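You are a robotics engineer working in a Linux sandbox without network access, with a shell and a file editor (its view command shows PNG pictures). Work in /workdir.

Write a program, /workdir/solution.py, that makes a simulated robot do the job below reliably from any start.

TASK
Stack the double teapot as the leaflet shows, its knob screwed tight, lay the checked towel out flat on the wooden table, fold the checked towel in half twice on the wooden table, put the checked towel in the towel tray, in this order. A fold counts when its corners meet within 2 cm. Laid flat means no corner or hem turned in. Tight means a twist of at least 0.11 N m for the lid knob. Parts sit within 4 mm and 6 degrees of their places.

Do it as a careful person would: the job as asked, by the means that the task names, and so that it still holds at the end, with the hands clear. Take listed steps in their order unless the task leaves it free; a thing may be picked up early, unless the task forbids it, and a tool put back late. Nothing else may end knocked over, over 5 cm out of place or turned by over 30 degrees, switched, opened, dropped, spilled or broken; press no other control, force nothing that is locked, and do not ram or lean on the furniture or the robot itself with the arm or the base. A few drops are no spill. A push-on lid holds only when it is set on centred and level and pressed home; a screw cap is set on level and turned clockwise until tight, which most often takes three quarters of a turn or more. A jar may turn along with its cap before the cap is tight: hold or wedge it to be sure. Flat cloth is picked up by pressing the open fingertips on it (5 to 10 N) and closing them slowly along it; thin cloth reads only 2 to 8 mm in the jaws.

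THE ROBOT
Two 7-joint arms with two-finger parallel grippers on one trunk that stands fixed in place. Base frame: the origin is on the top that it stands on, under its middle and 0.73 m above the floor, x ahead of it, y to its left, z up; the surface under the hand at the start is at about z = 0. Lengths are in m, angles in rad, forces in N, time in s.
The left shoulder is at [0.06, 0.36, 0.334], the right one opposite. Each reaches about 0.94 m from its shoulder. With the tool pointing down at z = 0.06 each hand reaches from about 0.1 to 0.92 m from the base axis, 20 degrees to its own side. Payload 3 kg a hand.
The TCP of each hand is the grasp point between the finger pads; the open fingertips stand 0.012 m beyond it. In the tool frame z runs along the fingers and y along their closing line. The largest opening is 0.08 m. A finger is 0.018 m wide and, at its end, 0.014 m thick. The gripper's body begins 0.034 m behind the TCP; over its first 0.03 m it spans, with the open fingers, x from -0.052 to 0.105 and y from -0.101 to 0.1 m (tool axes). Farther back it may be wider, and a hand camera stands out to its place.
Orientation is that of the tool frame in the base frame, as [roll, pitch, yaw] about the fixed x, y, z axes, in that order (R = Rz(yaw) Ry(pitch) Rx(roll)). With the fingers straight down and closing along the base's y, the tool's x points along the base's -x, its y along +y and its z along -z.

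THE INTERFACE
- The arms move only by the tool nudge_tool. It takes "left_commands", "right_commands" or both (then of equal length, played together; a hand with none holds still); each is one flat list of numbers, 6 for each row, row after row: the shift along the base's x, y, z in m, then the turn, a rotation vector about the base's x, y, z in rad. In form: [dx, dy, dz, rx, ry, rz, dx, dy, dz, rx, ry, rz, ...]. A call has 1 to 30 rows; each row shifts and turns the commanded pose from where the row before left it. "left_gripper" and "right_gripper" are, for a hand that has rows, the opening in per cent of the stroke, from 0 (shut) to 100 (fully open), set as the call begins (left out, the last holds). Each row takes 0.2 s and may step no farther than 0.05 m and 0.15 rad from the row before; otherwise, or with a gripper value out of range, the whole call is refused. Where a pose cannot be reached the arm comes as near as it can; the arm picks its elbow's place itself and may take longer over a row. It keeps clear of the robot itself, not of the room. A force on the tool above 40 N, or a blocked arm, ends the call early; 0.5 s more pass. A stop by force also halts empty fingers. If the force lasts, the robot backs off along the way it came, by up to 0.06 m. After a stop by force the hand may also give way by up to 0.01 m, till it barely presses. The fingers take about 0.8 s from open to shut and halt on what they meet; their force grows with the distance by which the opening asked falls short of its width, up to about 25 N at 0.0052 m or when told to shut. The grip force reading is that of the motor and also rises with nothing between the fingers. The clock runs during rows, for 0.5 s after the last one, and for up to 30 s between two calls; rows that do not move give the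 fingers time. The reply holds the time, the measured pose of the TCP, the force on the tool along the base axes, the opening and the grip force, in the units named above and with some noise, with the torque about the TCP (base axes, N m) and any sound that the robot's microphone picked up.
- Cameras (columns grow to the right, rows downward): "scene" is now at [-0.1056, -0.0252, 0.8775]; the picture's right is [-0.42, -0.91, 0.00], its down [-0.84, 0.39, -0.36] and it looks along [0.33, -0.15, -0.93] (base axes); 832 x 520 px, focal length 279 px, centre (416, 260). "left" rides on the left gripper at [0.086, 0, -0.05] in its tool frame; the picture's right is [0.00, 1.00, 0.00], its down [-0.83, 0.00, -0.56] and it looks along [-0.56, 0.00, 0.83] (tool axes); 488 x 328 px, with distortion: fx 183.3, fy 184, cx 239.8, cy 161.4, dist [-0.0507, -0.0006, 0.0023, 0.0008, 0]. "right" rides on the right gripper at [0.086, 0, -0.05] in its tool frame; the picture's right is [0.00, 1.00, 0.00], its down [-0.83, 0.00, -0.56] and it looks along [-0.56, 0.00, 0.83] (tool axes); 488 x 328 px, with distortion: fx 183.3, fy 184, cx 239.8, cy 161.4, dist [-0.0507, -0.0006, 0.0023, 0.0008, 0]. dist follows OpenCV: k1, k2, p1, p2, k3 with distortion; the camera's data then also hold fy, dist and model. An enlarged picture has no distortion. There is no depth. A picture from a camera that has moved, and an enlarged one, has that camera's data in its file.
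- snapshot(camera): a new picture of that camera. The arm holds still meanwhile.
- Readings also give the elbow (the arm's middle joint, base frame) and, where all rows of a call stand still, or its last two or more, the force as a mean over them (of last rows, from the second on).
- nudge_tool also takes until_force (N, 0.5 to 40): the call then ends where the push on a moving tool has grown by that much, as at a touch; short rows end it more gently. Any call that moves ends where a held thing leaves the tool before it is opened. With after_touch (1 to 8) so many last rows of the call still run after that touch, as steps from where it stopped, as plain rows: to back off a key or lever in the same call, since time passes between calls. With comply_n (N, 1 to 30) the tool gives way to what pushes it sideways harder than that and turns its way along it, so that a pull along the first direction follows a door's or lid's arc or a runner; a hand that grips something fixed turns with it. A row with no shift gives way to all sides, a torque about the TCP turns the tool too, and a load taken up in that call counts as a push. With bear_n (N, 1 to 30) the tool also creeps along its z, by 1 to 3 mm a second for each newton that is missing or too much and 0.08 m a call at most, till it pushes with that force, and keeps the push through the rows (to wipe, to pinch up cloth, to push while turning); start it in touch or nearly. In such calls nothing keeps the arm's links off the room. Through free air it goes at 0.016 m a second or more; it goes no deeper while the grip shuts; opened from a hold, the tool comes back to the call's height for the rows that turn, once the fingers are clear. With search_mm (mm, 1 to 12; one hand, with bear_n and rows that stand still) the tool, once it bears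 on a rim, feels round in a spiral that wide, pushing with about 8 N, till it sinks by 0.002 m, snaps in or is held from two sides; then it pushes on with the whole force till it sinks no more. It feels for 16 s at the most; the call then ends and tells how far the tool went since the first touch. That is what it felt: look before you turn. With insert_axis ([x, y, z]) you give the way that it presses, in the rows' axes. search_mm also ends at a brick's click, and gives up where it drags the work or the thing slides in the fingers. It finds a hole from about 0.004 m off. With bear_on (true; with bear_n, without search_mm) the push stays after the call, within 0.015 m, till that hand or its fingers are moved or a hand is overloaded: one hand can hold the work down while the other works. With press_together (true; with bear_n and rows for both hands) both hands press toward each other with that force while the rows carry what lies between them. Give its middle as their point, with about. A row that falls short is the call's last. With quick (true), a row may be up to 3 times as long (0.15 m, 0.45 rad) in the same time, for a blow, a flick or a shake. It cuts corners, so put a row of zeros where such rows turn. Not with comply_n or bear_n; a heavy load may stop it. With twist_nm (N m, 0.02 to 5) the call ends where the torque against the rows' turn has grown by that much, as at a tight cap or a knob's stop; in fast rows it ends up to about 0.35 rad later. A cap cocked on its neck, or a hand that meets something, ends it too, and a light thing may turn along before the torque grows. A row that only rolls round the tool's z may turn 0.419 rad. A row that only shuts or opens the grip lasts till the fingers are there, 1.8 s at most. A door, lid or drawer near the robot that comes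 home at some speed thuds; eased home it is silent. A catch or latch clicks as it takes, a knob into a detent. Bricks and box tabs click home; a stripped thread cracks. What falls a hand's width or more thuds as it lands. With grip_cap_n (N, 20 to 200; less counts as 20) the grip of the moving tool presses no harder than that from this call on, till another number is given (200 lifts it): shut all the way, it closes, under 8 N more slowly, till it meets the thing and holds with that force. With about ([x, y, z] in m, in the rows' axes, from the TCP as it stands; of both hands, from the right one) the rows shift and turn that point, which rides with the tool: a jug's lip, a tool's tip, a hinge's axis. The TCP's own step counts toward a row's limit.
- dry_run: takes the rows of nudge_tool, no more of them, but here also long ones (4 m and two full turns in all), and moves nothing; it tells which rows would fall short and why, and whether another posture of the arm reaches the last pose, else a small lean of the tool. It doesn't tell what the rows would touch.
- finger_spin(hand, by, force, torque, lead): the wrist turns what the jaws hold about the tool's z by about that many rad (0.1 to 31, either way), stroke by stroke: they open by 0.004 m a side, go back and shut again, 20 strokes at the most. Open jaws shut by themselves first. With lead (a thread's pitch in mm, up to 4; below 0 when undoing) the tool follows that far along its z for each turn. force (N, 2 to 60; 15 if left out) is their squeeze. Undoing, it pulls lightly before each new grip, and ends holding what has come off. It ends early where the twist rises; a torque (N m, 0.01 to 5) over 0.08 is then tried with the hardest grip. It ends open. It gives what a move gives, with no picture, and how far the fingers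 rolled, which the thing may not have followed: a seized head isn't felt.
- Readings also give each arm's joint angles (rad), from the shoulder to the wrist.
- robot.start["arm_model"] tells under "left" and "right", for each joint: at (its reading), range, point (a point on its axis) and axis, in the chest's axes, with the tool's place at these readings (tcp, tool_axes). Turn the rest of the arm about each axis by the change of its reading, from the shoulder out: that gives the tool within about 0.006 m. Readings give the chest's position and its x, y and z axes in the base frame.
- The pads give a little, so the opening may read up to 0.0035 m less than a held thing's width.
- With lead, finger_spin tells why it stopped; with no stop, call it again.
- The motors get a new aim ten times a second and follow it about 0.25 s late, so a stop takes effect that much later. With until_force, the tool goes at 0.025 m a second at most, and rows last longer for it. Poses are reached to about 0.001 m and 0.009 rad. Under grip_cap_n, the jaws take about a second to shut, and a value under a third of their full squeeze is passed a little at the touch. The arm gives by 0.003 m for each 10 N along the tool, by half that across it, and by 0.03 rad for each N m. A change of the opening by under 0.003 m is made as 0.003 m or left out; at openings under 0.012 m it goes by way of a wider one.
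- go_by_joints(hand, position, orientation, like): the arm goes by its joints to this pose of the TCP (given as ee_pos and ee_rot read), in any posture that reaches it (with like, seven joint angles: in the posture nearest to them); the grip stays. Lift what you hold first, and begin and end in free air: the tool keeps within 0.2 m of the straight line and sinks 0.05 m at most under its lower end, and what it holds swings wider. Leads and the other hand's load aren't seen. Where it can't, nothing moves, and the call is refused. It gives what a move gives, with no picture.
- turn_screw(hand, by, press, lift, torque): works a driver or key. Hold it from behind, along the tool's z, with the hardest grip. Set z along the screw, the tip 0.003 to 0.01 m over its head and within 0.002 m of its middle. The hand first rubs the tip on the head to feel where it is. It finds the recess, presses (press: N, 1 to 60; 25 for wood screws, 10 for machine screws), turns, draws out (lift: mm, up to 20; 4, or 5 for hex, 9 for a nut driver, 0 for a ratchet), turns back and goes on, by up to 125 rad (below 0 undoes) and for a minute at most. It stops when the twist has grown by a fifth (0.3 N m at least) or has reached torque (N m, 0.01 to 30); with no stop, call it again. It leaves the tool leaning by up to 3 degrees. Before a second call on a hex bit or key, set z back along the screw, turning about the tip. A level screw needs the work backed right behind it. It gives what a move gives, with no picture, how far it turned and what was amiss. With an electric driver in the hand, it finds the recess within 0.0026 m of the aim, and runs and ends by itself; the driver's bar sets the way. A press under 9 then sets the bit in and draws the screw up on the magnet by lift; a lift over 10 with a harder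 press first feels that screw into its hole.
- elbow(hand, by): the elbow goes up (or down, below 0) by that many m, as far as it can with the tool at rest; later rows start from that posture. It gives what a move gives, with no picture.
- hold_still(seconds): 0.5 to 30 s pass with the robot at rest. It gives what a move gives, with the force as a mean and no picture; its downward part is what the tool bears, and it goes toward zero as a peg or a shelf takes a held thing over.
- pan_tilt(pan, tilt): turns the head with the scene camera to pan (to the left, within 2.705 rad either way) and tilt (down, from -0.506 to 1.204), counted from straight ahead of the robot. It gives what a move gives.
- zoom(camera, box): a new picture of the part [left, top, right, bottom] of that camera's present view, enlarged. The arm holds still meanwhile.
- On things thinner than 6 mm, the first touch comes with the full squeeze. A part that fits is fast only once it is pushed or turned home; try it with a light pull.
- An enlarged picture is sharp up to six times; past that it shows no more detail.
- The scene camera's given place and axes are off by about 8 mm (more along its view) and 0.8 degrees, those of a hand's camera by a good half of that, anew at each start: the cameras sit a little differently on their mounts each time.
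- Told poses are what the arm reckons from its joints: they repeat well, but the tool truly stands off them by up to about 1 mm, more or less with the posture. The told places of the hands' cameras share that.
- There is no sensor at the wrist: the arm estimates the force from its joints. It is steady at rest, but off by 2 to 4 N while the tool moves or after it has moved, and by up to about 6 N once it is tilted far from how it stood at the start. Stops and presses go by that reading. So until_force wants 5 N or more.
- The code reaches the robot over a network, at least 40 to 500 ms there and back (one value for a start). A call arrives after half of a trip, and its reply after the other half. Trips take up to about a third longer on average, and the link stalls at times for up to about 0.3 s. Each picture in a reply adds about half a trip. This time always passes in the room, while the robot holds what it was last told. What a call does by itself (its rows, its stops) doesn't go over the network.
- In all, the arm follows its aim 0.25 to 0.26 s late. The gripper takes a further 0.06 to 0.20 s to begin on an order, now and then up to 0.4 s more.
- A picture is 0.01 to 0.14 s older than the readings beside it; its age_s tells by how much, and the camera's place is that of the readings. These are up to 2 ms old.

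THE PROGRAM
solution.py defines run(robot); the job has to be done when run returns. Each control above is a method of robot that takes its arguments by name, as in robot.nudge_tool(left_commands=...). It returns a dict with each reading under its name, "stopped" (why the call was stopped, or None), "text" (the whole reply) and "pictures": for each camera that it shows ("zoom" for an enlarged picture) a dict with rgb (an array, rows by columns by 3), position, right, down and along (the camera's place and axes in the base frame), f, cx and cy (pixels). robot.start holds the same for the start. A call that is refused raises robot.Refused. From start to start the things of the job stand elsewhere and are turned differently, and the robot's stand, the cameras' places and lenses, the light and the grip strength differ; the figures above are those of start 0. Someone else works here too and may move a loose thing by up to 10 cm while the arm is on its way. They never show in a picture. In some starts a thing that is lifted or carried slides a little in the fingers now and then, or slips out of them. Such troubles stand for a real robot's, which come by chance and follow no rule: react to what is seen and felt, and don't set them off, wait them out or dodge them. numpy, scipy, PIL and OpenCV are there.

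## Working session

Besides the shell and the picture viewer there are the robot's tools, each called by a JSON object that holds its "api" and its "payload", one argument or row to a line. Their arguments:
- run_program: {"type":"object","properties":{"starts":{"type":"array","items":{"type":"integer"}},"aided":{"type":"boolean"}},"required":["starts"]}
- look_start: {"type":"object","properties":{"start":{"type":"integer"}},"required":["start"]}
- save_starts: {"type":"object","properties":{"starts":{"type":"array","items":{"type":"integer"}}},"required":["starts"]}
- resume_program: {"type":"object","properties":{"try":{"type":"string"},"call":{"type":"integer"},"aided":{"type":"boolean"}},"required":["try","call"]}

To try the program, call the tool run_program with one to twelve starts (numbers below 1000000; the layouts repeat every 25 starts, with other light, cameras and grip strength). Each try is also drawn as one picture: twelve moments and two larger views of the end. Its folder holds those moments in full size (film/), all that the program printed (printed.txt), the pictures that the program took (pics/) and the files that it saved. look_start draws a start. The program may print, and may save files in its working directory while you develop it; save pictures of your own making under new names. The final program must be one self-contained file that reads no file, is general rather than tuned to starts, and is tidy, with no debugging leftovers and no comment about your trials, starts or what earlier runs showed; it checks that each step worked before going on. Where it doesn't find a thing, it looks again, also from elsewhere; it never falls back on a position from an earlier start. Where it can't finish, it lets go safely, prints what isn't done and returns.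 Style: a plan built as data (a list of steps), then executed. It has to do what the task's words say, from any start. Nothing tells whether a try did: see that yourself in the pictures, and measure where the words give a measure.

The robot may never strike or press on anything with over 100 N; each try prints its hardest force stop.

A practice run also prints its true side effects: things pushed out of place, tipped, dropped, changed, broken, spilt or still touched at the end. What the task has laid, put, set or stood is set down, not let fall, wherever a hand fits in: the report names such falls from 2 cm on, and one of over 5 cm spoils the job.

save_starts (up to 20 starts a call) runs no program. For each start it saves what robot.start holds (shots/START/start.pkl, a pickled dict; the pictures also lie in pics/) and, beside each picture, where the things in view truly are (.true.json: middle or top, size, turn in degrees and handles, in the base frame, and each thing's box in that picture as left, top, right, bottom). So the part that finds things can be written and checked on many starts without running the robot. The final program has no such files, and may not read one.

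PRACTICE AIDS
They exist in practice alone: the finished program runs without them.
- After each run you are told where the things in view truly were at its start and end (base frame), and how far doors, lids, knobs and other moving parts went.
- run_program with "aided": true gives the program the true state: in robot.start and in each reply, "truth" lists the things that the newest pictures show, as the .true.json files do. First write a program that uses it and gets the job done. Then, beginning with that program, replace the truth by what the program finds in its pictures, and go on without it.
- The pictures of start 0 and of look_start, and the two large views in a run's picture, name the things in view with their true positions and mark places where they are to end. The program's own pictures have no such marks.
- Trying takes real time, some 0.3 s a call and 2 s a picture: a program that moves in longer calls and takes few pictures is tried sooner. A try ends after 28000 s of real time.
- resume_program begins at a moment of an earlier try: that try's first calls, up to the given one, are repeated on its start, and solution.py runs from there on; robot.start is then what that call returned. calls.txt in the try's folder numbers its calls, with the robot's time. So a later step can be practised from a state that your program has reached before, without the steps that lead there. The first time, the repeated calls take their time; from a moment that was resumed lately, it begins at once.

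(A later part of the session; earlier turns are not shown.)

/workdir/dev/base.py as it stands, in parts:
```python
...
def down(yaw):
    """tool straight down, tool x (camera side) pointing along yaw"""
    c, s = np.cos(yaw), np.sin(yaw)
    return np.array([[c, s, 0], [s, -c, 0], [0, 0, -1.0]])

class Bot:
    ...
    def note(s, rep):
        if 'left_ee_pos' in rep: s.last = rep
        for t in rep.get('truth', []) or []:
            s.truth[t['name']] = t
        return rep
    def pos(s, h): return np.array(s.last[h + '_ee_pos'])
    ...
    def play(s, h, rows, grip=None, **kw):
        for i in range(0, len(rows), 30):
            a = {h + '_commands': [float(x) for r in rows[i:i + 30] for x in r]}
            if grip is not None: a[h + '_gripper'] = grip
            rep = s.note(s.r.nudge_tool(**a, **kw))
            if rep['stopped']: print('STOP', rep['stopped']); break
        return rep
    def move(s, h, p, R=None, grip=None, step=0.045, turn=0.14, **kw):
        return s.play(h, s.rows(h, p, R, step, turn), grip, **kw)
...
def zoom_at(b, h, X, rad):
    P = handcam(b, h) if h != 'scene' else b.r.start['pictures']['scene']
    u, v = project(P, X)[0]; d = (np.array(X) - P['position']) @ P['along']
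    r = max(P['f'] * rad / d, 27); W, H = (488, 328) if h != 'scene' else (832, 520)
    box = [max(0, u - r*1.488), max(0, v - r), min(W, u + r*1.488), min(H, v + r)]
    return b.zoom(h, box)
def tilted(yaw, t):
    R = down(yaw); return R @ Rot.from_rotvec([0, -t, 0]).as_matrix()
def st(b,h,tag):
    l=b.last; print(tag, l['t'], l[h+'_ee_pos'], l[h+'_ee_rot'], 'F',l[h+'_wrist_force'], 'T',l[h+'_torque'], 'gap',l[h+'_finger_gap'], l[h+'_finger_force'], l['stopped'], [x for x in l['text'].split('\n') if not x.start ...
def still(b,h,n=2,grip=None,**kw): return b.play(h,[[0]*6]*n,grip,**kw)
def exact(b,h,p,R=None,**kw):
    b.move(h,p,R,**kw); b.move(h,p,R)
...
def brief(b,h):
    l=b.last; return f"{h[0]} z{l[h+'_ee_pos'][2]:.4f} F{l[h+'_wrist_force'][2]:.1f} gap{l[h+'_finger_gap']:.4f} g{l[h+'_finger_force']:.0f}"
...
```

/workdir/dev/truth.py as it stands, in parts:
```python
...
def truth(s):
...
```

View /workdir/pics/m0.png

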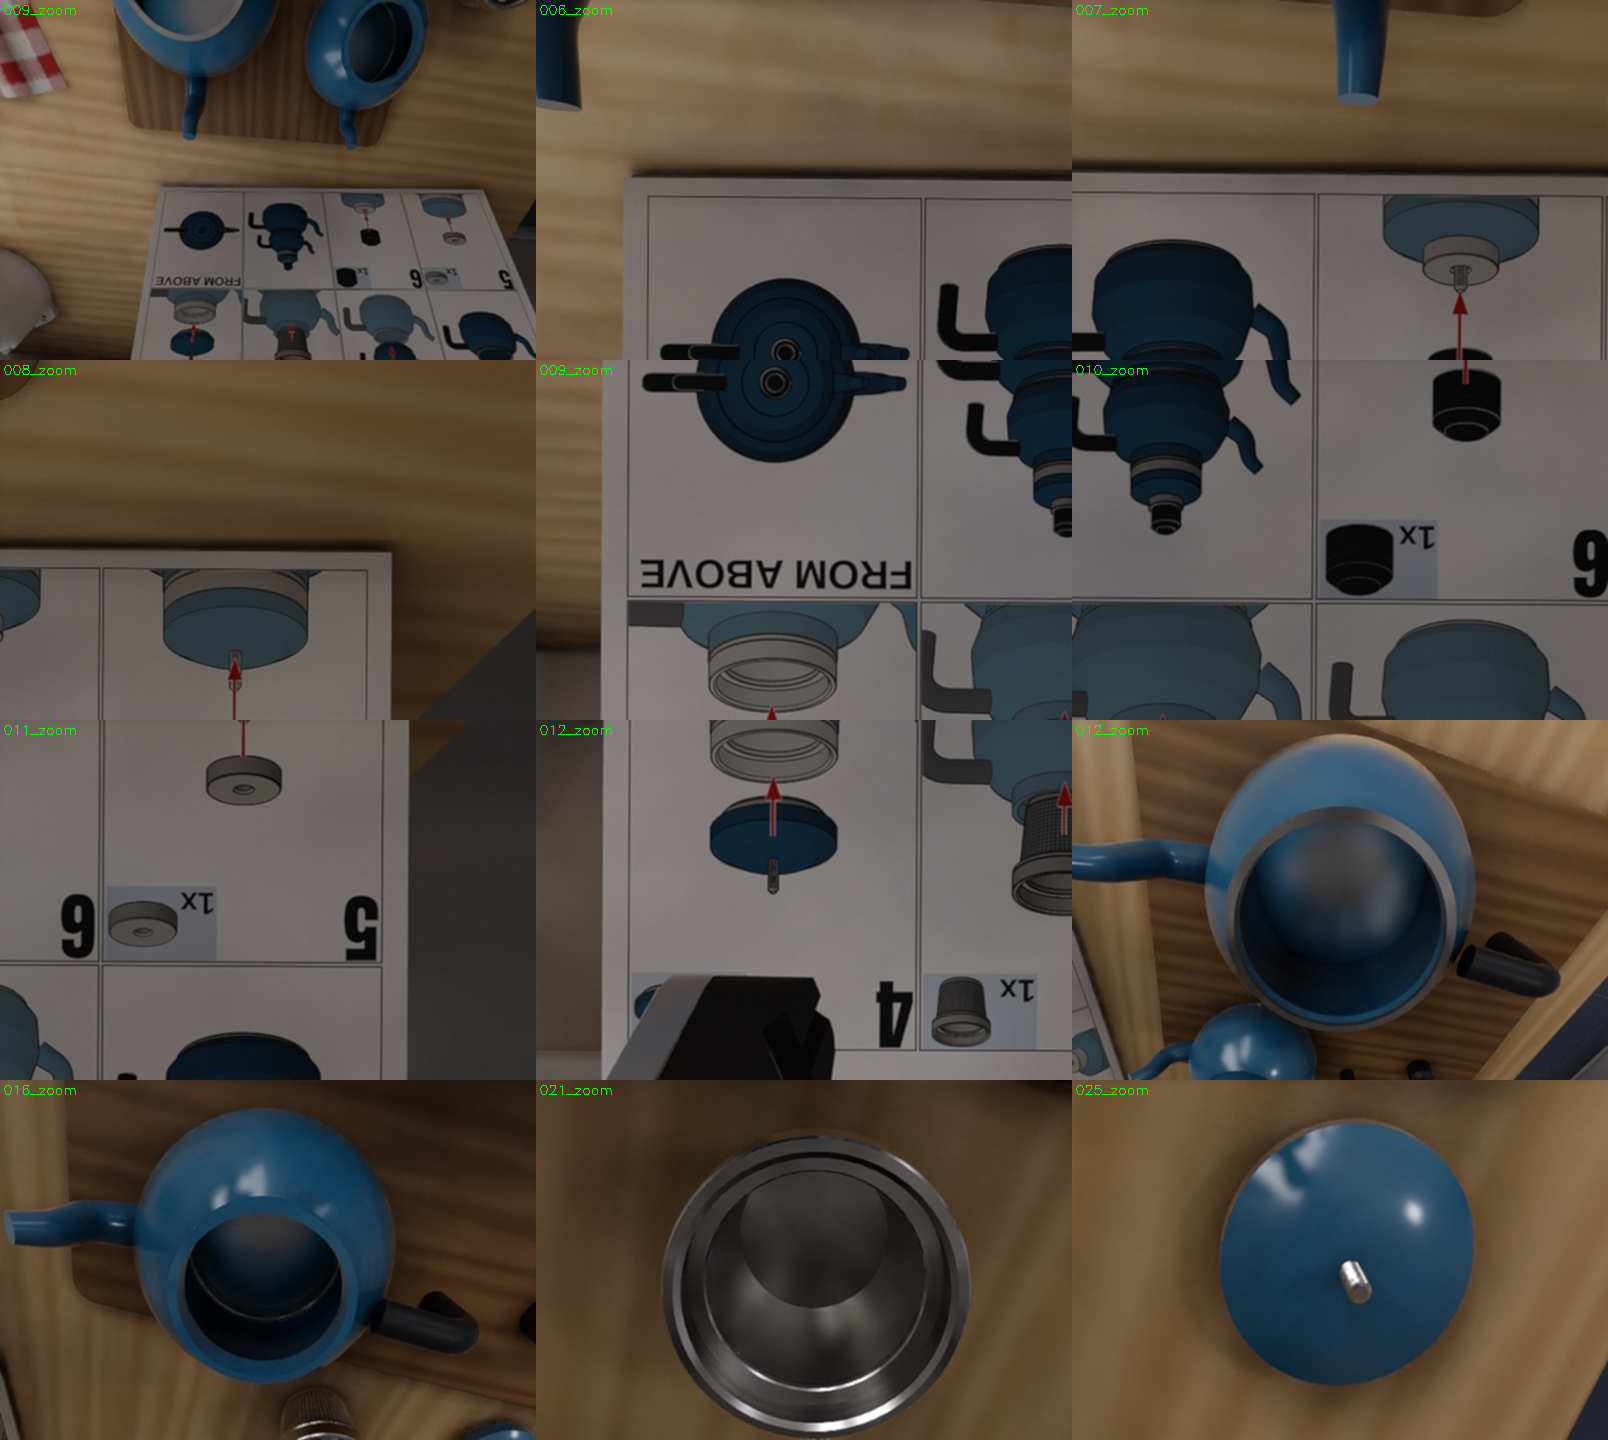

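```bash
cd /workdir; for r in 008 009 010; do echo == $r; ls runs/${r}_start9; cut -c1-170 runs/${r}_start9/calls.txt | tail -70 | awk 'NR%1==0' | cut -c1-120 | head -5; done; cat runs/009_start9/solution.py 2>/dev/null | tail -60
```

```text
== 008
calls.txt
film
film.png
pics
printed.txt
solution.py
39 51.8 s nudge_tool
40 52.0 s zoom
41 53.9 s nudge_tool
42 55.2 s nudge_tool
43 55.5 s zoom
== 009
calls.txt
film
film.png
pics
printed.txt
solution.py
38 50.5 s nudge_tool
39 51.8 s nudge_tool
40 52.0 s zoom
41 53.9 s nudge_tool
42 55.2 s nudge_tool
== 010
calls.txt
film
film.png
pics
printed.txt
solution.py
1 1.8 s nudge_tool
2 3.9 s nudge_tool
3 5.2 s nudge_tool
4 5.5 s snapshot
5 7.9 s nudge_tool
    def play(s, h, rows, grip=None, **kw):
        for i in range(0, len(rows), 30):
            a = {h + '_commands': [float(x) for r in rows[i:i + 30] for x in r]}
            if grip is not None: a[h + '_gripper'] = grip
            rep = s.note(s.r.nudge_tool(**a, **kw))
            if rep['stopped']: print('STOP', rep['stopped']); break
        return rep
    def move(s, h, p, R=None, grip=None, step=0.045, turn=0.14, **kw):
        return s.play(h, s.rows(h, p, R, step, turn), grip, **kw)
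    def snap(s, cam): return s.note(s.r.snapshot(camera=cam))
    def zoom(s, cam, box): return s.note(s.r.zoom(camera=cam, box=[int(b) for b in box]))

def project(P, X):
    d = np.atleast_2d(X) - np.array(P['position'])
    z = d @ np.array(P['along']); x = d @ np.array(P['right']) / z; y = d @ np.array(P['down']) / z
    if 'dist' in P:
        k1, k2, p1, p2, _ = P['dist']; r2 = x*x + y*y; g = 1 + k1*r2 + k2*r2*r2
        x, y = x*g + 2*p1*x*y + p2*(r2 + 2*x*x), y*g + p1*(r2 + 2*y*y) + 2*p2*x*y
    return np.stack([P['f']*x + P['cx'], P.get('fy', P['f'])*y + P['cy']], 1)
CAM_P = np.array([0.086, 0, -0.05]); CAM_R = np.array([[0, 1, 0], [-0.8275, 0, -0.5615], [-0.5615, 0, 0.8275]])
def handcam(b, h):
    R = b.rot(h); A = CAM_R @ R.T
    return dict(position=b.pos(h) + R @ CAM_P, right=A[0], down=A[1], along=A[2], f=183.3, fy=184, cx=239.8, cy=161.4, dist=[-0.0507, -0.0006, 0.0023, 0.0008, 0])
def zoom_at(b, h, X, rad):
    P = handcam(b, h) if h != 'scene' else b.r.start['pictures']['scene']
    u, v = project(P, X)[0]; d = (np.array(X) - P['position']) @ P['along']
    r = max(P['f'] * rad / d, 27); W, H = (488, 328) if h != 'scene' else (832, 520)
    box = [max(0, u - r*1.488), max(0, v - r), min(W, u + r*1.488), min(H, v + r)]
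    return b.zoom(h, box)
def tilted(yaw, t):
    R = down(yaw); return R @ Rot.from_rotvec([0, -t, 0]).as_matrix()
def st(b,h,tag):
    l=b.last; print(tag, l['t'], l[h+'_ee_pos'], l[h+'_ee_rot'], 'F',l[h+'_wrist_force'], 'T',l[h+'_torque'], 'gap',l[h+'_finger_gap'], l[h+'_finger_force'], l['stopped'], [x for x in l['text'].split('\n') if not x.startswith(('left_','right_','left j','right j','chest','head','t:'))])
def still(b,h,n=2,grip=None,**kw): return b.play(h,[[0]*6]*n,grip,**kw)
def exact(b,h,p,R=None,**kw):
    b.move(h,p,R,**kw); b.move(h,p,R)
def run(robot):
    b = Bot(robot); h='right'
    b.last = robot.hold_still(seconds=1)
    b.snap('right'); b.snap('scene')
    T = dict(b.truth); print(T['teapot lid'],T['enamel kettle'],T['enamel teapot'])
    c = lambda n: np.array(T[n]['centre'])
    K = c('teapot lid')
    R = down(np.radians(135))
    def look():
        zoom_at(b,'left',[K[0],K[1],b.pos(h)[2]-0.015],0.04)
    for n, dz, zs in (('knob collar',0.005,0.25),('lid knob',-0.003,0.255)):
        p=c(n); z=T[n]['foot_top_z'][1]+dz
        b.move(h,[b.pos(h)[0],b.pos(h)[1],0.28]); b.move(h,[p[0],p[1],0.28],R,grip=60)
        exact(b,h,[p[0],p[1],z+0.04],R); b.move(h,[p[0],p[1],z],R,step=0.01); st(b,h,n+' at')
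        still(b,h,1,0); st(b,h,'closed')
        b.move(h,[p[0],p[1],z+0.03],R,step=0.01); b.move(h,[p[0],p[1],0.28],R); 
        exact(b,h,[K[0],K[1],0.28],R); exact(b,h,[K[0],K[1],zs],R); st(b,h,'above'); look()
        still(b,h,2,bear_n=5,search_mm=5); st(b,h,'search'); look()
        if n=='lid knob':
            for i in range(2):
                r=b.note(robot.finger_spin(hand=h,by=15,torque=0.15,lead=1.0)); st(b,h,'spin'); look()
                for m in ('lid knob','teapot lid','tea strainer','enamel teapot'): print(b.truth[m])
        still(b,h,3,60); st(b,h,'open')
        b.move(h,b.pos(h)+[0,0,0.02],R,step=0.02); look(); print(b.truth[n])
```

```bash
cd /workdir; tail -45 runs/008_start9/solution.py; cat runs/008_start9/calls.txt | tr '\n' ';' | cut -c1-2500; echo; cut -c1-260 runs/008_start9/printed.txt | head -50
```

```text
def project(P, X):
    d = np.atleast_2d(X) - np.array(P['position'])
    z = d @ np.array(P['along']); x = d @ np.array(P['right']) / z; y = d @ np.array(P['down']) / z
    if 'dist' in P:
        k1, k2, p1, p2, _ = P['dist']; r2 = x*x + y*y; g = 1 + k1*r2 + k2*r2*r2
        x, y = x*g + 2*p1*x*y + p2*(r2 + 2*x*x), y*g + p1*(r2 + 2*y*y) + 2*p2*x*y
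    return np.stack([P['f']*x + P['cx'], P.get('fy', P['f'])*y + P['cy']], 1)
CAM_P = np.array([0.086, 0, -0.05]); CAM_R = np.array([[0, 1, 0], [-0.8275, 0, -0.5615], [-0.5615, 0, 0.8275]])
def handcam(b, h):
    R = b.rot(h); A = CAM_R @ R.T
    return dict(position=b.pos(h) + R @ CAM_P, right=A[0], down=A[1], along=A[2], f=183.3, fy=184, cx=239.8, cy=161.4, dist=[-0.0507, -0.0006, 0.0023, 0.0008, 0])
def zoom_at(b, h, X, rad):
    P = handcam(b, h) if h != 'scene' else b.r.start['pictures']['scene']
    u, v = project(P, X)[0]; d = (np.array(X) - P['position']) @ P['along']
    r = max(P['f'] * rad / d, 27); W, H = (488, 328) if h != 'scene' else (832, 520)
    box = [max(0, u - r*1.488), max(0, v - r), min(W, u + r*1.488), min(H, v + r)]
    return b.zoom(h, box)
def tilted(yaw, t):
    R = down(yaw); return R @ Rot.from_rotvec([0, -t, 0]).as_matrix()
def st(b,h,tag):
    l=b.last; print(tag, l['t'], l[h+'_ee_pos'], l[h+'_ee_rot'], 'F',l[h+'_wrist_force'], 'T',l[h+'_torque'], 'gap',l[h+'_finger_gap'], l[h+'_finger_force'], l['stopped'], [x for x in l['text'].split('\n') if not x.startswith(('left_','right_','left j','right j','chest','head','t:'))])
def still(b,h,n=2,grip=None,**kw): return b.play(h,[[0]*6]*n,grip,**kw)
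def exact(b,h,p,R=None,**kw):
    b.move(h,p,R,**kw); b.move(h,p,R)
def run(robot):
    b = Bot(robot); T = dict(b.truth); h='right'
    c = lambda n: np.array(T[n]['centre'])
    b.move('left', [0.42, 0.0, 0.2], tilted(np.radians(115),0.8))
    K = c('enamel kettle')
    R = down(np.radians(135))
    def look():
        zoom_at(b,'left',[K[0],K[1],b.pos(h)[2]-0.02],0.06)
    for n, dz, zs in (('enamel teapot',0.001,0.20),('tea strainer',0.002,0.245),('teapot lid',-0.013,0.23),('knob collar',0.005,0.25),('lid knob',-0.005,0.25)):
        p=c(n); z=T[n]['foot_top_z'][1]+dz
        b.move(h,[b.pos(h)[0],b.pos(h)[1],0.27]); b.move(h,[p[0],p[1],0.27],R,grip=100)
        exact(b,h,[p[0],p[1],z+0.04],R); b.move(h,[p[0],p[1],z],R,step=0.01); st(b,h,n+' at')
        still(b,h,1,0); st(b,h,'closed')
        b.move(h,[p[0],p[1],z+0.03],R,step=0.01); b.move(h,[p[0],p[1],0.27],R); still(b,h,3); st(b,h,'lifted')
        b.snap(h)
        exact(b,h,[K[0],K[1],0.27],R); exact(b,h,[K[0],K[1],zs],R); st(b,h,'above'); look()
        b.move(h,[K[0],K[1],zs-0.08],R,step=0.005,until_force=6); st(b,h,'down'); still(b,h,3); st(b,h,'still'); look()
        if n=='lid knob':
            r=b.note(robot.finger_spin(hand=h,by=12,torque=0.15,lead=1.0)); st(b,h,'spin'); look()
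        still(b,h,3,100); st(b,h,'open')
        b.move(h,b.pos(h)+[0,0,0.04],R,step=0.02); look(); print(b.truth[n])
1 2.9 s nudge_tool;2 3.8 s nudge_tool;3 5.8 s nudge_tool;4 7.3 s nudge_tool;5 8.2 s nudge_tool;6 10.0 s nudge_tool;7 11.8 s nudge_tool;8 13.1 s nudge_tool;9 14.7 s nudge_tool;10 16.0 s nudge_tool;11 16.2 s snapshot;12 17.9 s nudge_tool;13 18.9 s nudge_tool;14 20.0 s nudge_tool;15 20.9 s nudge_tool;16 21.2 s zoom;17 23.2 s nudge_tool;18 24.5 s nudge_tool;19 24.7 s zoom;20 26.4 s nudge_tool;21 27.7 s nudge_tool;22 28.0 s zoom;23 29.2 s nudge_tool;24 31.4 s nudge_tool;25 32.9 s nudge_tool;26 33.8 s nudge_tool;27 35.4 s nudge_tool;28 37.2 s nudge_tool;29 38.7 s nudge_tool;30 40.5 s nudge_tool;31 41.8 s nudge_tool;32 42.0 s snapshot;33 44.3 s nudge_tool;34 45.2 s nudge_tool;35 46.1 s nudge_tool;36 47.1 s nudge_tool;37 47.3 s zoom;38 50.5 s nudge_tool;39 51.8 s nudge_tool;40 52.0 s zoom;41 53.9 s nudge_tool;42 55.2 s nudge_tool;43 55.5 s zoom;44 56.5 s nudge_tool;45 58.1 s nudge_tool;46 59.8 s nudge_tool;47 60.8 s nudge_tool;48 62.5 s nudge_tool;49 64.8 s nudge_tool;50 66.0 s nudge_tool;51 67.7 s nudge_tool;52 69.1 s nudge_tool;53 69.3 s snapshot;54 71.0 s nudge_tool;55 71.9 s nudge_tool;56 72.8 s nudge_tool;57 73.9 s nudge_tool;58 74.1 s zoom;59 75.4 s nudge_tool;60 76.7 s nudge_tool;61 76.9 s zoom;62 79.0 s nudge_tool;63 80.3 s nudge_tool;64 80.5 s zoom;65 81.6 s nudge_tool;66 83.7 s nudge_tool;67 86.2 s nudge_tool;68 87.2 s nudge_tool;69 89.4 s nudge_tool;70 91.2 s nudge_tool;71 92.7 s nudge_tool;72 94.6 s nudge_tool;73 96.0 s nudge_tool;74 96.2 s snapshot;75 99.2 s nudge_tool;76 100.9 s nudge_tool;77 101.9 s nudge_tool;78 102.8 s nudge_tool;79 103.0 s zoom;80 104.8 s nudge_tool;81 106.1 s nudge_tool;82 106.3 s zoom;83 108.4 s nudge_tool;84 109.7 s nudge_tool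;85 110.0 s zoom;86 111.0 s nudge_tool;87 112.8 s nudge_tool;88 114.5 s nudge_tool;89 115.5 s nudge_tool;90 117.0 s nudge_tool;91 118.5 s nudge_tool;92 120.1 s nudge_tool;93 121.8 s nudge_tool;94 123.2 s nudge_tool;95 123.4 s snapshot;96 125.3 s nudge_tool;97 126.2 s nudge_tool;98 127.1 s nudge_tool;99 128.1 s nudge_tool;100 128.3 s zoom;101 129.8 s nudge_tool;102 131.2 s nudge_tool;103 131.4 s zoom;104 150.7 s finger_spin;105 151.0 s zoom;106 153.2 s nudge_tool;107 157.7 s nudge_tool;108 157.9 s zoom;

enamel teapot at 10.0 [0.6085, -0.4108, 0.0905] [3.14, 0.005, 2.358] F [0.9, -1.4, 3.2] T [0.15, -0.17, 0.08] gap 0.0801 0.0 None []
closed 11.8 [0.6086, -0.4099, 0.0904] [-3.141, 0.005, 2.36] F [-0.5, 0.5, 3.9] T [-0.01, 0.08, -0.07] gap 0.0599 33.7 None []
lifted 16.0 [0.6078, -0.4111, 0.2704] [-3.139, -0.004, 2.353] F [0.0, 0.3, -1.1] T [-0.1, -0.02, 0.01] gap 0.0599 33.6 None []
above 20.9 [0.5232, -0.2798, 0.2003] [-3.142, 0.0, 2.36] F [-0.2, 1.3, 0.4] T [-0.17, -0.09, 0.05] gap 0.0599 33.0 None []
STOP stopped in row 6 (right hand): the force on the tool changed by as much as was asked; the commanded pose now lies on the row's line, as far along as the tool got
down 23.2 [0.5223, -0.2799, 0.1825] [-3.142, 0.0, 2.36] F [0.1, 0.8, -1.6] T [-0.21, -0.03, 0.03] gap 0.0599 33.2 stopped in row 6 (right hand): the force on the tool changed by as much as was asked; the commanded pose now lies on the row's line, as far along 
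still 24.5 [0.5224, -0.2799, 0.1827] [-3.142, 0.0, 2.36] F [0.2, 0.8, -1.5] T [-0.22, -0.02, 0.03] gap 0.0599 33.2 None []
open 26.4 [0.5224, -0.2799, 0.1826] [-3.142, 0.0, 2.36] F [-0.1, 0.9, 0.7] T [-0.03, -0.02, 0.0] gap 0.0798 0.0 None []
{'name': 'enamel teapot', 'centre': [0.526, -0.277, 0.142], 'size': [0.178, 0.106, 0.079], 'yaw': 46.0, 'tilt': 0, 'foot_top_z': [0.102, 0.181]}
tea strainer at 35.4 [0.7426, -0.4345, 0.0569] [-3.142, 0.004, 2.361] F [-1.1, 0.3, 2.1] T [0.07, -0.14, 0.14] gap 0.0798 0.1 None []
closed 37.2 [0.7425, -0.4348, 0.057] [-3.142, 0.006, 2.361] F [-0.8, 0.0, 2.3] T [0.1, -0.15, 0.16] gap 0.0577 32.7 None []
lifted 41.8 [0.7425, -0.4346, 0.2694] [-3.14, 0.0, 2.358] F [0.3, 0.8, 1.4] T [0.03, -0.13, -0.04] gap 0.0577 33.0 None []
above 47.1 [0.5229, -0.2796, 0.2447] [-3.141, 0.0, 2.358] F [-0.1, -0.1, 1.7] T [0.01, -0.05, 0.2] gap 0.0577 33.2 None []
STOP stopped in row 12 (right hand): the force on the tool changed by as much as was asked; the commanded pose now lies on the row's line, as far along as the tool got
down 50.5 [0.5233, -0.2799, 0.1959] [3.142, 0.002, 2.36] F [1.2, 1.1, 0.7] T [-0.17, 0.27, 0.01] gap 0.0577 33.1 stopped in row 12 (right hand): the force on the tool changed by as much as was asked; the commanded pose now lies on the row's line, as far along 
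still 51.8 [0.5234, -0.28, 0.196] [3.142, 0.0, 2.36] F [1.1, 1.3, 0.6] T [-0.21, 0.28, 0.01] gap 0.0577 33.3 None []
open 53.9 [0.5234, -0.28, 0.196] [3.142, 0.0, 2.36] F [1.1, 1.2, 0.8] T [-0.18, 0.28, 0.01] gap 0.0798 0.1 None []
{'name': 'tea strainer', 'centre': [0.524, -0.28, 0.167], 'size': [0.059, 0.059, 0.055], 'yaw': 123.0, 'tilt': 0, 'foot_top_z': [0.139, 0.194]}
teapot lid at 62.5 [0.6584, -0.167, 0.0569] [-3.077, -0.005, 2.356] F [11.5, 10.5, 35.2] T [-1.69, 2.52, -0.21] gap 0.0798 0.0 None []
STOP stopped in row 1 (right hand): the force on the tool passed its limit at 40 N (the readings are from after the stop); the commanded pose is now the measured one
closed 64.8 [0.6597, -0.166, 0.0568] [-3.11, -0.003, 2.358] F [2.1, 2.2, 3.2] T [-0.27, 0.19, 0.03] gap 0.0034 32.8 stopped in row 1 (right hand): the force on the tool passed its limit at 40 N (the readings are from after the stop); the commanded pose is now 
lifted 69.1 [0.6528, -0.1716, 0.2703] [-3.141, -0.002, 2.358] F [-0.2, 1.2, 0.8] T [-0.13, 0.0, -0.06] gap 0.0034 32.7 None ['stops so far: 1, the hardest at 40 N']
above 73.9 [0.5244, -0.2787, 0.2359] [3.136, 0.002, 2.354] F [-0.3, 4.8, 24.9] T [-0.11, 0.25, 0.0] gap 0.0036 33.4 None ['stops so far: 1, the hardest at 40 N']
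STOP stopped in row 2 (right hand): the force on the tool changed by as much as was asked; the commanded pose now lies on the row's line, as far along as the tool got
down 75.4 [0.5245, -0.2786, 0.235] [3.136, 0.002, 2.356] F [-1.2, -0.4, 0.7] T [0.15, -0.1, -0.07] gap 0.0036 33.5 stopped in row 2 (right hand): the force on the tool changed by as much as was asked; the commanded pose now lies on the row's line, as far along
still 76.7 [0.5245, -0.2786, 0.2357] [3.136, 0.002, 2.354] F [-1.1, -0.2, 0.7] T [0.14, -0.09, -0.07] gap 0.0036 33.1 None ['stops so far: 1, the hardest at 40 N']
open 79.0 [0.5245, -0.2786, 0.2356] [3.136, 0.002, 2.354] F [-0.9, -0.4, 1.1] T [0.16, -0.07, -0.08] gap 0.0798 0.1 None ['stops so far: 1, the hardest at 40 N']
{'name': 'teapot lid', 'centre': [0.525, -0.278, 0.211], 'size': [0.059, 0.059, 0.039], 'yaw': -119.0, 'tilt': 13, 'foot_top_z': [0.182, 0.239]}
knob collar at 89.4 [0.8015, -0.3595, 0.0134] [-3.135, 0.004, 2.356] F [0.7, 1.3, 0.8] T [-0.03, 0.14, -0.14] gap 0.0798 0.1 None ['stops so far: 1, the hardest at 40 N']
closed 91.2 [0.8011, -0.3589, 0.0129] [-3.136, -0.004, 2.356] F [-0.4, 1.0, 1.6] T [-0.3, -0.08, 0.03] gap 0.028 33.1 None ['stops so far: 1, the hardest at 40 N']
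lifted 96.0 [0.8017, -0.3582, 0.2693] [3.141, 0.002, 2.356] F [-0.7, 1.5, 1.3] T [-0.16, -0.09, -0.12] gap 0.028 33.4 None ['stops so far: 1, the hardest at 40 N']
above 102.8 [0.5235, -0.2796, 0.2505] [-3.14, -0.002, 2.355] F [0.5, 0.2, 0.8] T [-0.02, -0.05, 0.04] gap 0.0274 32.7 None ['stops so far: 1, the hardest at 40 N']
STOP stopped in row 4 (right hand): the force on the tool changed by as much as was asked; the commanded pose now lies on the row's line, as far along as the tool got
down 104.8 [0.5238, -0.2796, 0.242] [-3.141, 0.0, 2.355] F [0.5, -0.2, 1.4] T [0.12, 0.03, 0.08] gap 0.0269 32.7 stopped in row 4 (right hand): the force on the tool changed by as much as was asked; the commanded pose now lies on the row's line, as far along a
still 106.1 [0.5239, -0.2796, 0.2421] [3.14, 0.0, 2.354] F [0.6, -0.3, 1.2] T [0.14, 0.05, 0.08] gap 0.0269 33.1 None ['stops so far: 1, the hardest at 40 N']
open 108.4 [0.5239, -0.2796, 0.2421] [3.14, 0.0, 2.354] F [0.5, 0.0, 1.5] T [0.1, 0.03, 0.08] gap 0.0801 0.0 None ['stops so far: 1, the hardest at 40 N']
{'name': 'knob collar', 'centre': [0.526, -0.283, 0.228], 'size': [0.029, 0.028, 0.008], 'yaw': 51.0, 'tilt': 44, 'foot_top_z': [0.211, 0.244]}
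lid knob at 117.0 [0.7188, -0.3138, 0.0251] [-3.14, -0.002, 2.354] F [-0.7, -0.4, 1.6] T [0.04, 0.03, -0.05] gap 0.0801 0.0 None ['stops so far: 1, the hardest at 40 N']
closed 118.5 [0.7187, -0.3138, 0.025] [-3.14, -0.002, 2.354] F [-0.6, -0.6, 1.7] T [0.04, 0.04, -0.04] gap 0.0238 32.8 None ['stops so far: 1, the hardest at 40 N']
lifted 123.2 [0.7193, -0.3135, 0.2698] [3.14, 0.0, 2.363] F [0.3, 0.7, 1.9] T [-0.13, 0.06, -0.17] gap 0.0238 32.8 None ['stops so far: 1, the hardest at 40 N']
above 128.1 [0.5224, -0.2801, 0.2507] [-3.138, -0.005, 2.361] F [0.3, 1.4, 0.8] T [-0.15, 0.07, 0.03] gap 0.0238 32.6 None ['stops so far: 1, the hardest at 40 N']
STOP stopped in row 3 (right hand): the force on the tool changed by as much as was asked; the commanded pose now lies on the row's line, as far along as the tool got
down 129.8 [0.5228, -0.2799, 0.2444] [-3.138, -0.005, 2.361] F [0.0, 1.3, 2.1] T [-0.27, 0.14, 0.08] gap 0.0238 32.8 stopped in row 3 (right hand): the force on the tool changed by as much as was asked; the commanded pose now lies on the row's line, as far alo
still 131.2 [0.5227, -0.28, 0.2444] [-3.138, -0.005, 2.361] F [0.2, 1.2, 2.1] T [-0.26, 0.16, 0.07] gap 0.0238 32.6 None ['stops so far: 1, the hardest at 40 N']
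spin 150.7 [0.5228, -0.2796, 0.2416] [-3.141, -0.007, -1.487] F [1.1, 1.4, 2.3] T [-0.31, 0.2, 0.16] gap 0.0 15.5 the grip shut on nothing ['heard: thud, thud', 'stops so far: 1, the hardest at 40 N', 'fingers rolled: 0.698', 'strokes: 1', 'stopped: the grip s
open 153.2 [0.5228, -0.2796, 0.2416] [-3.141, -0.007, -1.487] F [0.9, 1.5, 2.2] T [-0.33, 0.18, 0.17] gap 0.0801 0.0 None ['stops so far: 1, the hardest at 40 N']
{'name': 'lid knob', 'centre': [0.364, -0.28, 0.012], 'size': [0.025, 0.025, 0.02], 'yaw': 87.0, 'tilt': 89, 'foot_top_z': [-0.005, 0.03]}
```

```bash
cd /workdir; cat dev/base.py > solution.py; cat >> solution.py <<'EOF'
def run(robot):
    b = Bot(robot); T = dict(b.truth); h='right'
    c = lambda n: np.array(T[n]['centre'])
    b.move('left', [0.42, -0.03, 0.24], tilted(np.radians(115),0.9))
    K = c('enamel kettle'); print(K)
    R = down(np.radians(135))
    def look(r=0.05):
        zoom_at(b,'left',[K[0],K[1],b.pos(h)[2]-0.02],r)
    for n, dz, zs in (('enamel teapot',0.001,0.20),('tea strainer',0.002,0.245),('teapot lid',-0.002,0.245),('knob collar',0.005,0.245),('lid knob',-0.001,0.25)):
        p=c(n); z=T[n]['foot_top_z'][1]+dz
        b.move(h,[b.pos(h)[0],b.pos(h)[1],0.30]); b.move(h,[p[0],p[1],0.30 if n!='teapot lid' else 0.2],R,grip=100 if dz>0 and n!='knob collar' else 55)
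        exact(b,h,[p[0],p[1],z+0.04],R); b.move(h,[p[0],p[1],z+0.003],R,step=0.01); b.move(h,[p[0],p[1],z],R,step=0.01); print(n,'at',b.pos(h)-p,brief(b,h))
        still(b,h,1,0); print(brief(b,h))
        b.move(h,[p[0],p[1],z+0.03],R,step=0.01); b.move(h,[p[0],p[1],0.2],R); b.move(h,[0.7*p[0]+0.3*K[0],0.7*p[1]+0.3*K[1],0.28],R)
        exact(b,h,[K[0],K[1],0.28],R); exact(b,h,[K[0],K[1],zs],R); look(); print('above',b.pos(h),b.truth[n]['centre'],b.truth[n]['tilt'])
        d=np.array(b.truth['teapot lid' if n in('knob collar','lid knob') else 'enamel kettle']['centre'])-b.truth[n]['centre']; d[2]=0
        if n!='enamel teapot' and np.abs(d).max()>0.0005: b.play(h,[list(d)+[0,0,0]]); print('shift',d)
        b.play(h,[[0,0,-0.003,0,0,0]]*25,until_force=5); print('down',brief(b,h)); look(0.03)
        print(b.truth[n])
        if n=='lid knob': break
        still(b,h,3,100 if dz>0 and n!='knob collar' else 55)
        b.move(h,b.pos(h)+[0,0,0.04],R,step=0.02); look(); print(b.truth[n])
EOF
```

```text
(no output)
```

{"api": "run_program", "payload": {
  "starts": [0],
  "aided": true
}}

```text
start 0: the program ran to its end; ended at 115 s after 100 calls; force stops 0; side effects: tea knob is still touched; picture: runs/014_start0/film.png
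truly, at the start (base frame, m): enamel kettle middle [0.559, -0.315, 0.06], turned 45.0 degrees; enamel teapot middle [0.643, -0.446, 0.05], turned 45.0 degrees; tea strainer middle [0.757, -0.478, 0.028], turned 127.0 degrees; teapot lid middle [0.852, -0.378, 0.02], turned 0.0 degrees; knob collar middle [0.612, -0.112, 0.004], turned 166.0 degrees; lid knob middle [0.751, -0.333, 0.02], turned -158.0 degrees; checked towel middle [0.356, -0.076, 0.01], its own corners [[0.54, -0.034, 0.001], [0.321, 0.109, 0.019], [0.355, -0.083, 0.014], [0.387, -0.279, 0.002]], 59% lying open; wooden table top [0.265, -0.251, 0.0], turned 135.0 degrees; towel tray top [0.182, 0.142, 0.004], turned 123.0 degrees; teapot leaflet middle [0.471, -0.629, 0.133], turned 139.0 degrees; drying board middle [0.622, -0.339, 0.005], turned 135.0 degrees
truly, at the end (base frame, m): enamel kettle middle [0.559, -0.315, 0.06], turned 45.0 degrees; enamel teapot middle [0.561, -0.313, 0.142], turned 45.0 degrees; tea strainer middle [0.559, -0.314, 0.167], turned 127.0 degrees; teapot lid middle [0.559, -0.313, 0.207], turned 0.0 degrees; knob collar middle [0.559, -0.313, 0.213], turned 172.0 degrees; lid knob middle [0.559, -0.313, 0.229], turned -158.0 degrees; checked towel middle [0.356, -0.076, 0.01], its own corners [[0.54, -0.034, 0.001], [0.321, 0.109, 0.019], [0.355, -0.083, 0.014], [0.387, -0.279, 0.002]], 59% lying open; wooden table top [0.265, -0.251, 0.0], turned 135.0 degrees; towel tray top [0.182, 0.142, 0.004], turned 123.0 degrees; drying board middle [0.622, -0.339, 0.005], turned 135.0 degrees; teapot leaflet middle [0.471, -0.629, 0.133], turned 139.0 degrees; towel tray middle [0.182, 0.142, 0.015], turned 123.0 degrees
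[ 0.559 -0.315  0.06 ]
enamel teapot at [0.0001 0.     0.0402] r z0.0902 F-0.2 gap0.0800 g0
r z0.0901 F0.3 gap0.0598 g25
above [ 0.5588 -0.3152  0.199 ] [0.561, -0.312, 0.158] 0
down r z0.1889 F-2.4 gap0.0598 g25
{'name': 'enamel teapot', 'centre': [0.562, -0.312, 0.148], 'size': [0.178, 0.106, 0.079], 'yaw': 45.0, 'tilt': 0, 'foot_top_z': [0.108, 0.188]}
{'name': 'enamel teapot', 'centre': [0.561, -0.313, 0.142], 'size': [0.178, 0.106, 0.079], 'yaw': 45.0, 'tilt': 0, 'foot_top_z': [0.102, 0.181]}
tea strainer at [0.0003 0.     0.0297] r z0.0577 F-0.2 gap0.0798 g0
r z0.0575 F-0.3 gap0.0580 g25
above [ 0.5596 -0.3146  0.2444] [0.559, -0.315, 0.214] 0
down r z0.1964 F1.5 gap0.0580 g25
{'name': 'tea strainer', 'centre': [0.56, -0.315, 0.167], 'size': [0.059, 0.059, 0.055], 'yaw': 127.0, 'tilt': 0, 'foot_top_z': [0.139, 0.194]}
{'name': 'tea strainer', 'centre': [0.56, -0.315, 0.167], 'size': [0.059, 0.059, 0.055], 'yaw': 127.0, 'tilt': 0, 'foot_top_z': [0.139, 0.194]}
teapot lid at [ 0.0003 -0.0006  0.0176] r z0.0376 F0.5 gap0.0440 g0
r z0.0370 F0.2 gap0.0040 g25
above [ 0.5591 -0.315   0.2452] [0.559, -0.315, 0.227] 0
down r z0.2239 F1.4 gap0.0040 g25
{'name': 'teapot lid', 'centre': [0.559, -0.314, 0.207], 'size': [0.059, 0.059, 0.039], 'yaw': 0.0, 'tilt': 0, 'foot_top_z': [0.187, 0.226]}
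{'name': 'teapot lid', 'centre': [0.559, -0.314, 0.207], 'size': [0.059, 0.059, 0.039], 'yaw': 0.0, 'tilt': 0, 'foot_top_z': [0.187, 0.226]}
knob collar at [-0.0003  0.0003  0.0089] r z0.0129 F-0.1 gap0.0438 g0
r z0.0126 F0.2 gap0.0276 g25
above [ 0.5595 -0.3144  0.2446] [0.56, -0.315, 0.236] 0
shift [-0.001  0.001  0.   ]
down r z0.2216 F0.6 gap0.0272 g25
{'name': 'knob collar', 'centre': [0.559, -0.313, 0.213], 'size': [0.029, 0.028, 0.008], 'yaw': 172.0, 'tilt': 1, 'foot_top_z': [0.209, 0.217]}
{'name': 'knob collar', 'centre': [0.559, -0.313, 0.213], 'size': [0.029, 0.028, 0.008], 'yaw': 172.0, 'tilt': 0, 'foot_top_z': [0.209, 0.217]}
lid knob at [-0.0002  0.0001  0.0085] r z0.0285 F0.2 gap0.0440 g0
r z0.0284 F0.0 gap0.0238 g25
above [ 0.559  -0.3156  0.2505] [0.56, -0.316, 0.242] 0
shift [-0.001  0.002  0.   ]
down r z0.2378 F1.4 gap0.0238 g25
{'name': 'lid knob', 'centre': [0.559, -0.313, 0.229], 'size': [0.025, 0.025, 0.02], 'yaw': -158.0, 'tilt': 0, 'foot_top_z': [0.219, 0.239]}
```

```bash
cd /workdir; cat dev/base.py > solution.py; cat >> solution.py <<'EOF'
def run(robot):
    b = Bot.__new__(Bot); b.r=robot; b.truth={}; h='right'
    b.last = robot.hold_still(seconds=0.5)
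    K=b.pos(h)
    def look(r=0.05):
        zoom_at(b,'left',[K[0],K[1],0.21],r)
        print('   ',' | '.join(f"{m.split()[-1]} {b.truth[m]['yaw']:.0f} t{b.truth[m]['tilt']} z{b.truth[m]['foot_top_z'][0]}" for m in ('lid knob','knob collar','teapot lid','tea strainer','enamel teapot','enamel kettle') if m in b.truth))
    look()
    for i in range(5):
        r=b.note(robot.finger_spin(hand=h,by=4,torque=0.15,lead=1.0)); st(b,h,'spin'); look()
    b.move(h,b.pos(h)+[0,0,0.04],None,step=0.02); look()
EOF
```

```text
(no output)
```

{"api": "resume_program", "payload": {
  "try": "014_start0",
  "call": 100,
  "aided": true
}}

```text
start 0: the program ran to its end; ended at 225 s after 14 calls; force stops 0; side effects: none; picture: runs/015_start0/film.png
truly, at the start (base frame, m): enamel kettle middle [0.559, -0.315, 0.06], turned 45.0 degrees; enamel teapot middle [0.643, -0.446, 0.05], turned 45.0 degrees; tea strainer middle [0.757, -0.478, 0.028], turned 127.0 degrees; teapot lid middle [0.852, -0.378, 0.02], turned 0.0 degrees; knob collar middle [0.612, -0.112, 0.004], turned 166.0 degrees; lid knob middle [0.751, -0.333, 0.02], turned -158.0 degrees; checked towel middle [0.356, -0.076, 0.01], its own corners [[0.54, -0.034, 0.001], [0.321, 0.109, 0.019], [0.355, -0.083, 0.014], [0.387, -0.279, 0.002]], 59% lying open; wooden table top [0.265, -0.251, 0.0], turned 135.0 degrees; towel tray top [0.182, 0.142, 0.004], turned 123.0 degrees; teapot leaflet middle [0.471, -0.629, 0.133], turned 139.0 degrees; drying board middle [0.622, -0.339, 0.005], turned 135.0 degrees
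truly, at the end (base frame, m): enamel kettle middle [0.559, -0.315, 0.06], turned 45.0 degrees; enamel teapot middle [0.561, -0.313, 0.142], turned 44.0 degrees; tea strainer middle [0.559, -0.314, 0.167], turned 121.0 degrees; teapot lid middle [0.559, -0.315, 0.207], turned -31.0 degrees; knob collar middle [0.559, -0.315, 0.213], turned 141.0 degrees; lid knob middle [0.559, -0.315, 0.229], turned 136.0 degrees; checked towel middle [0.356, -0.076, 0.01], its own corners [[0.54, -0.034, 0.001], [0.321, 0.109, 0.019], [0.355, -0.083, 0.014], [0.387, -0.279, 0.002]], 59% lying open; wooden table top [0.265, -0.251, 0.0], turned 135.0 degrees; towel tray top [0.182, 0.142, 0.004], turned 123.0 degrees; drying board middle [0.622, -0.339, 0.005], turned 135.0 degrees; teapot leaflet middle [0.471, -0.629, 0.133], turned 139.0 degrees; towel tray middle [0.182, 0.142, 0.015], turned 123.0 degrees
    knob -158 t0 z0.219 | collar 172 t0 z0.209 | lid 0 t0 z0.187 | strainer 127 t0 z0.139 | teapot 45 t0 z0.102 | kettle 45 t0 z0.01
spin 142.1 [0.5586, -0.3134, 0.2373] [-3.14, -0.002, -1.639] F [1.0, 1.1, -0.1] T [-0.13, 0.25, 0.13] gap 0.038 0.2 None ['fingers rolled: 3.997', 'strokes: 3']
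    knob -27 t0 z0.219 | collar -48 t0 z0.209 | lid 139 t0 z0.187 | strainer 122 t0 z0.139 | teapot 44 t0 z0.102 | kettle 45 t0 z0.01
spin 160.8 [0.5588, -0.3134, 0.237] [-3.14, -0.003, -2.482] F [-0.6, 0.9, -1.0] T [-0.17, 0.14, 0.12] gap 0.038 0.0 None ['fingers rolled: 3.997', 'strokes: 3']
    knob 104 t0 z0.219 | collar 86 t0 z0.209 | lid -86 t0 z0.187 | strainer 122 t0 z0.139 | teapot 44 t0 z0.102 | kettle 45 t0 z0.01
spin 179.1 [0.5584, -0.3137, 0.2371] [3.142, 0.002, 2.965] F [0.7, 1.0, 0.1] T [-0.06, 0.22, 0.08] gap 0.038 0.1 None ['fingers rolled: 3.997', 'strokes: 3']
    knob -125 t0 z0.219 | collar -133 t0 z0.209 | lid 55 t0 z0.187 | strainer 121 t0 z0.139 | teapot 44 t0 z0.102 | kettle 45 t0 z0.01
spin 197.2 [0.5587, -0.3142, 0.2369] [3.14, 0.002, 2.126] F [0.1, 0.4, 0.2] T [-0.09, 0.14, 0.08] gap 0.0382 0.0 None ['fingers rolled: 3.997', 'strokes: 2']
    knob 5 t0 z0.219 | collar 6 t0 z0.209 | lid -166 t0 z0.187 | strainer 121 t0 z0.139 | teapot 44 t0 z0.102 | kettle 45 t0 z0.01
spin 223.2 [0.5588, -0.3142, 0.2361] [-3.138, -0.005, -1.868] F [-0.4, -0.1, -0.4] T [-0.16, -0.01, 0.12] gap 0.0382 0.1 None ['fingers rolled: 3.997', 'strokes: 3']
    knob 136 t0 z0.219 | collar 141 t0 z0.209 | lid -31 t0 z0.187 | strainer 121 t0 z0.139 | teapot 44 t0 z0.102 | kettle 45 t0 z0.01
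    knob 136 t0 z0.219 | collar 141 t0 z0.209 | lid -31 t0 z0.187 | strainer 121 t0 z0.139 | teapot 44 t0 z0.102 | kettle 45 t0 z0.01
```

```bash
cd /workdir; cat dev/base.py > solution.py; cat >> solution.py <<'EOF'
def run(robot):
    b = Bot.__new__(Bot); b.r=robot; b.truth={}; h='right'
    b.last = robot.hold_still(seconds=0.5)
    K=b.pos(h)
    def look(r=0.05):
        zoom_at(b,'left',[K[0],K[1],0.21],r); l=b.last
        print(f"{l['t']} q7 {l['right_joint angles'][6]:.2f} z{l['right_ee_pos'][2]} F{l['right_wrist_force']} Tz{l['right_torque'][2]} gap{l['right_finger_gap']} {(l['stopped'] or '')[:50]}",' | '.join(f"{m.split()[-1]} {b.truth[m]['yaw']:.0f} t{b.truth[m]['tilt']}" for m in ('lid knob','teapot lid','tea strainer','enamel teapot','enamel kettle') if m in b.truth),b.truth['lid knob']['centre'])
    look()
    for stroke in range(4):
        still(b,h,1,45)
        q=b.last['right_joint angles'][6]; n=int(np.ceil(abs(q+2.3)/0.4)); 
        b.play(h,[[0,0,0,0,0,(q+2.3)/n]]*n); still(b,h,1,0); look()
        for i in range(4):
            b.play(h,[[0]*6]*3+[[0,0,0,0,0,-0.14]]*8,bear_n=15); look()
EOF
```

```text
(no output)
```

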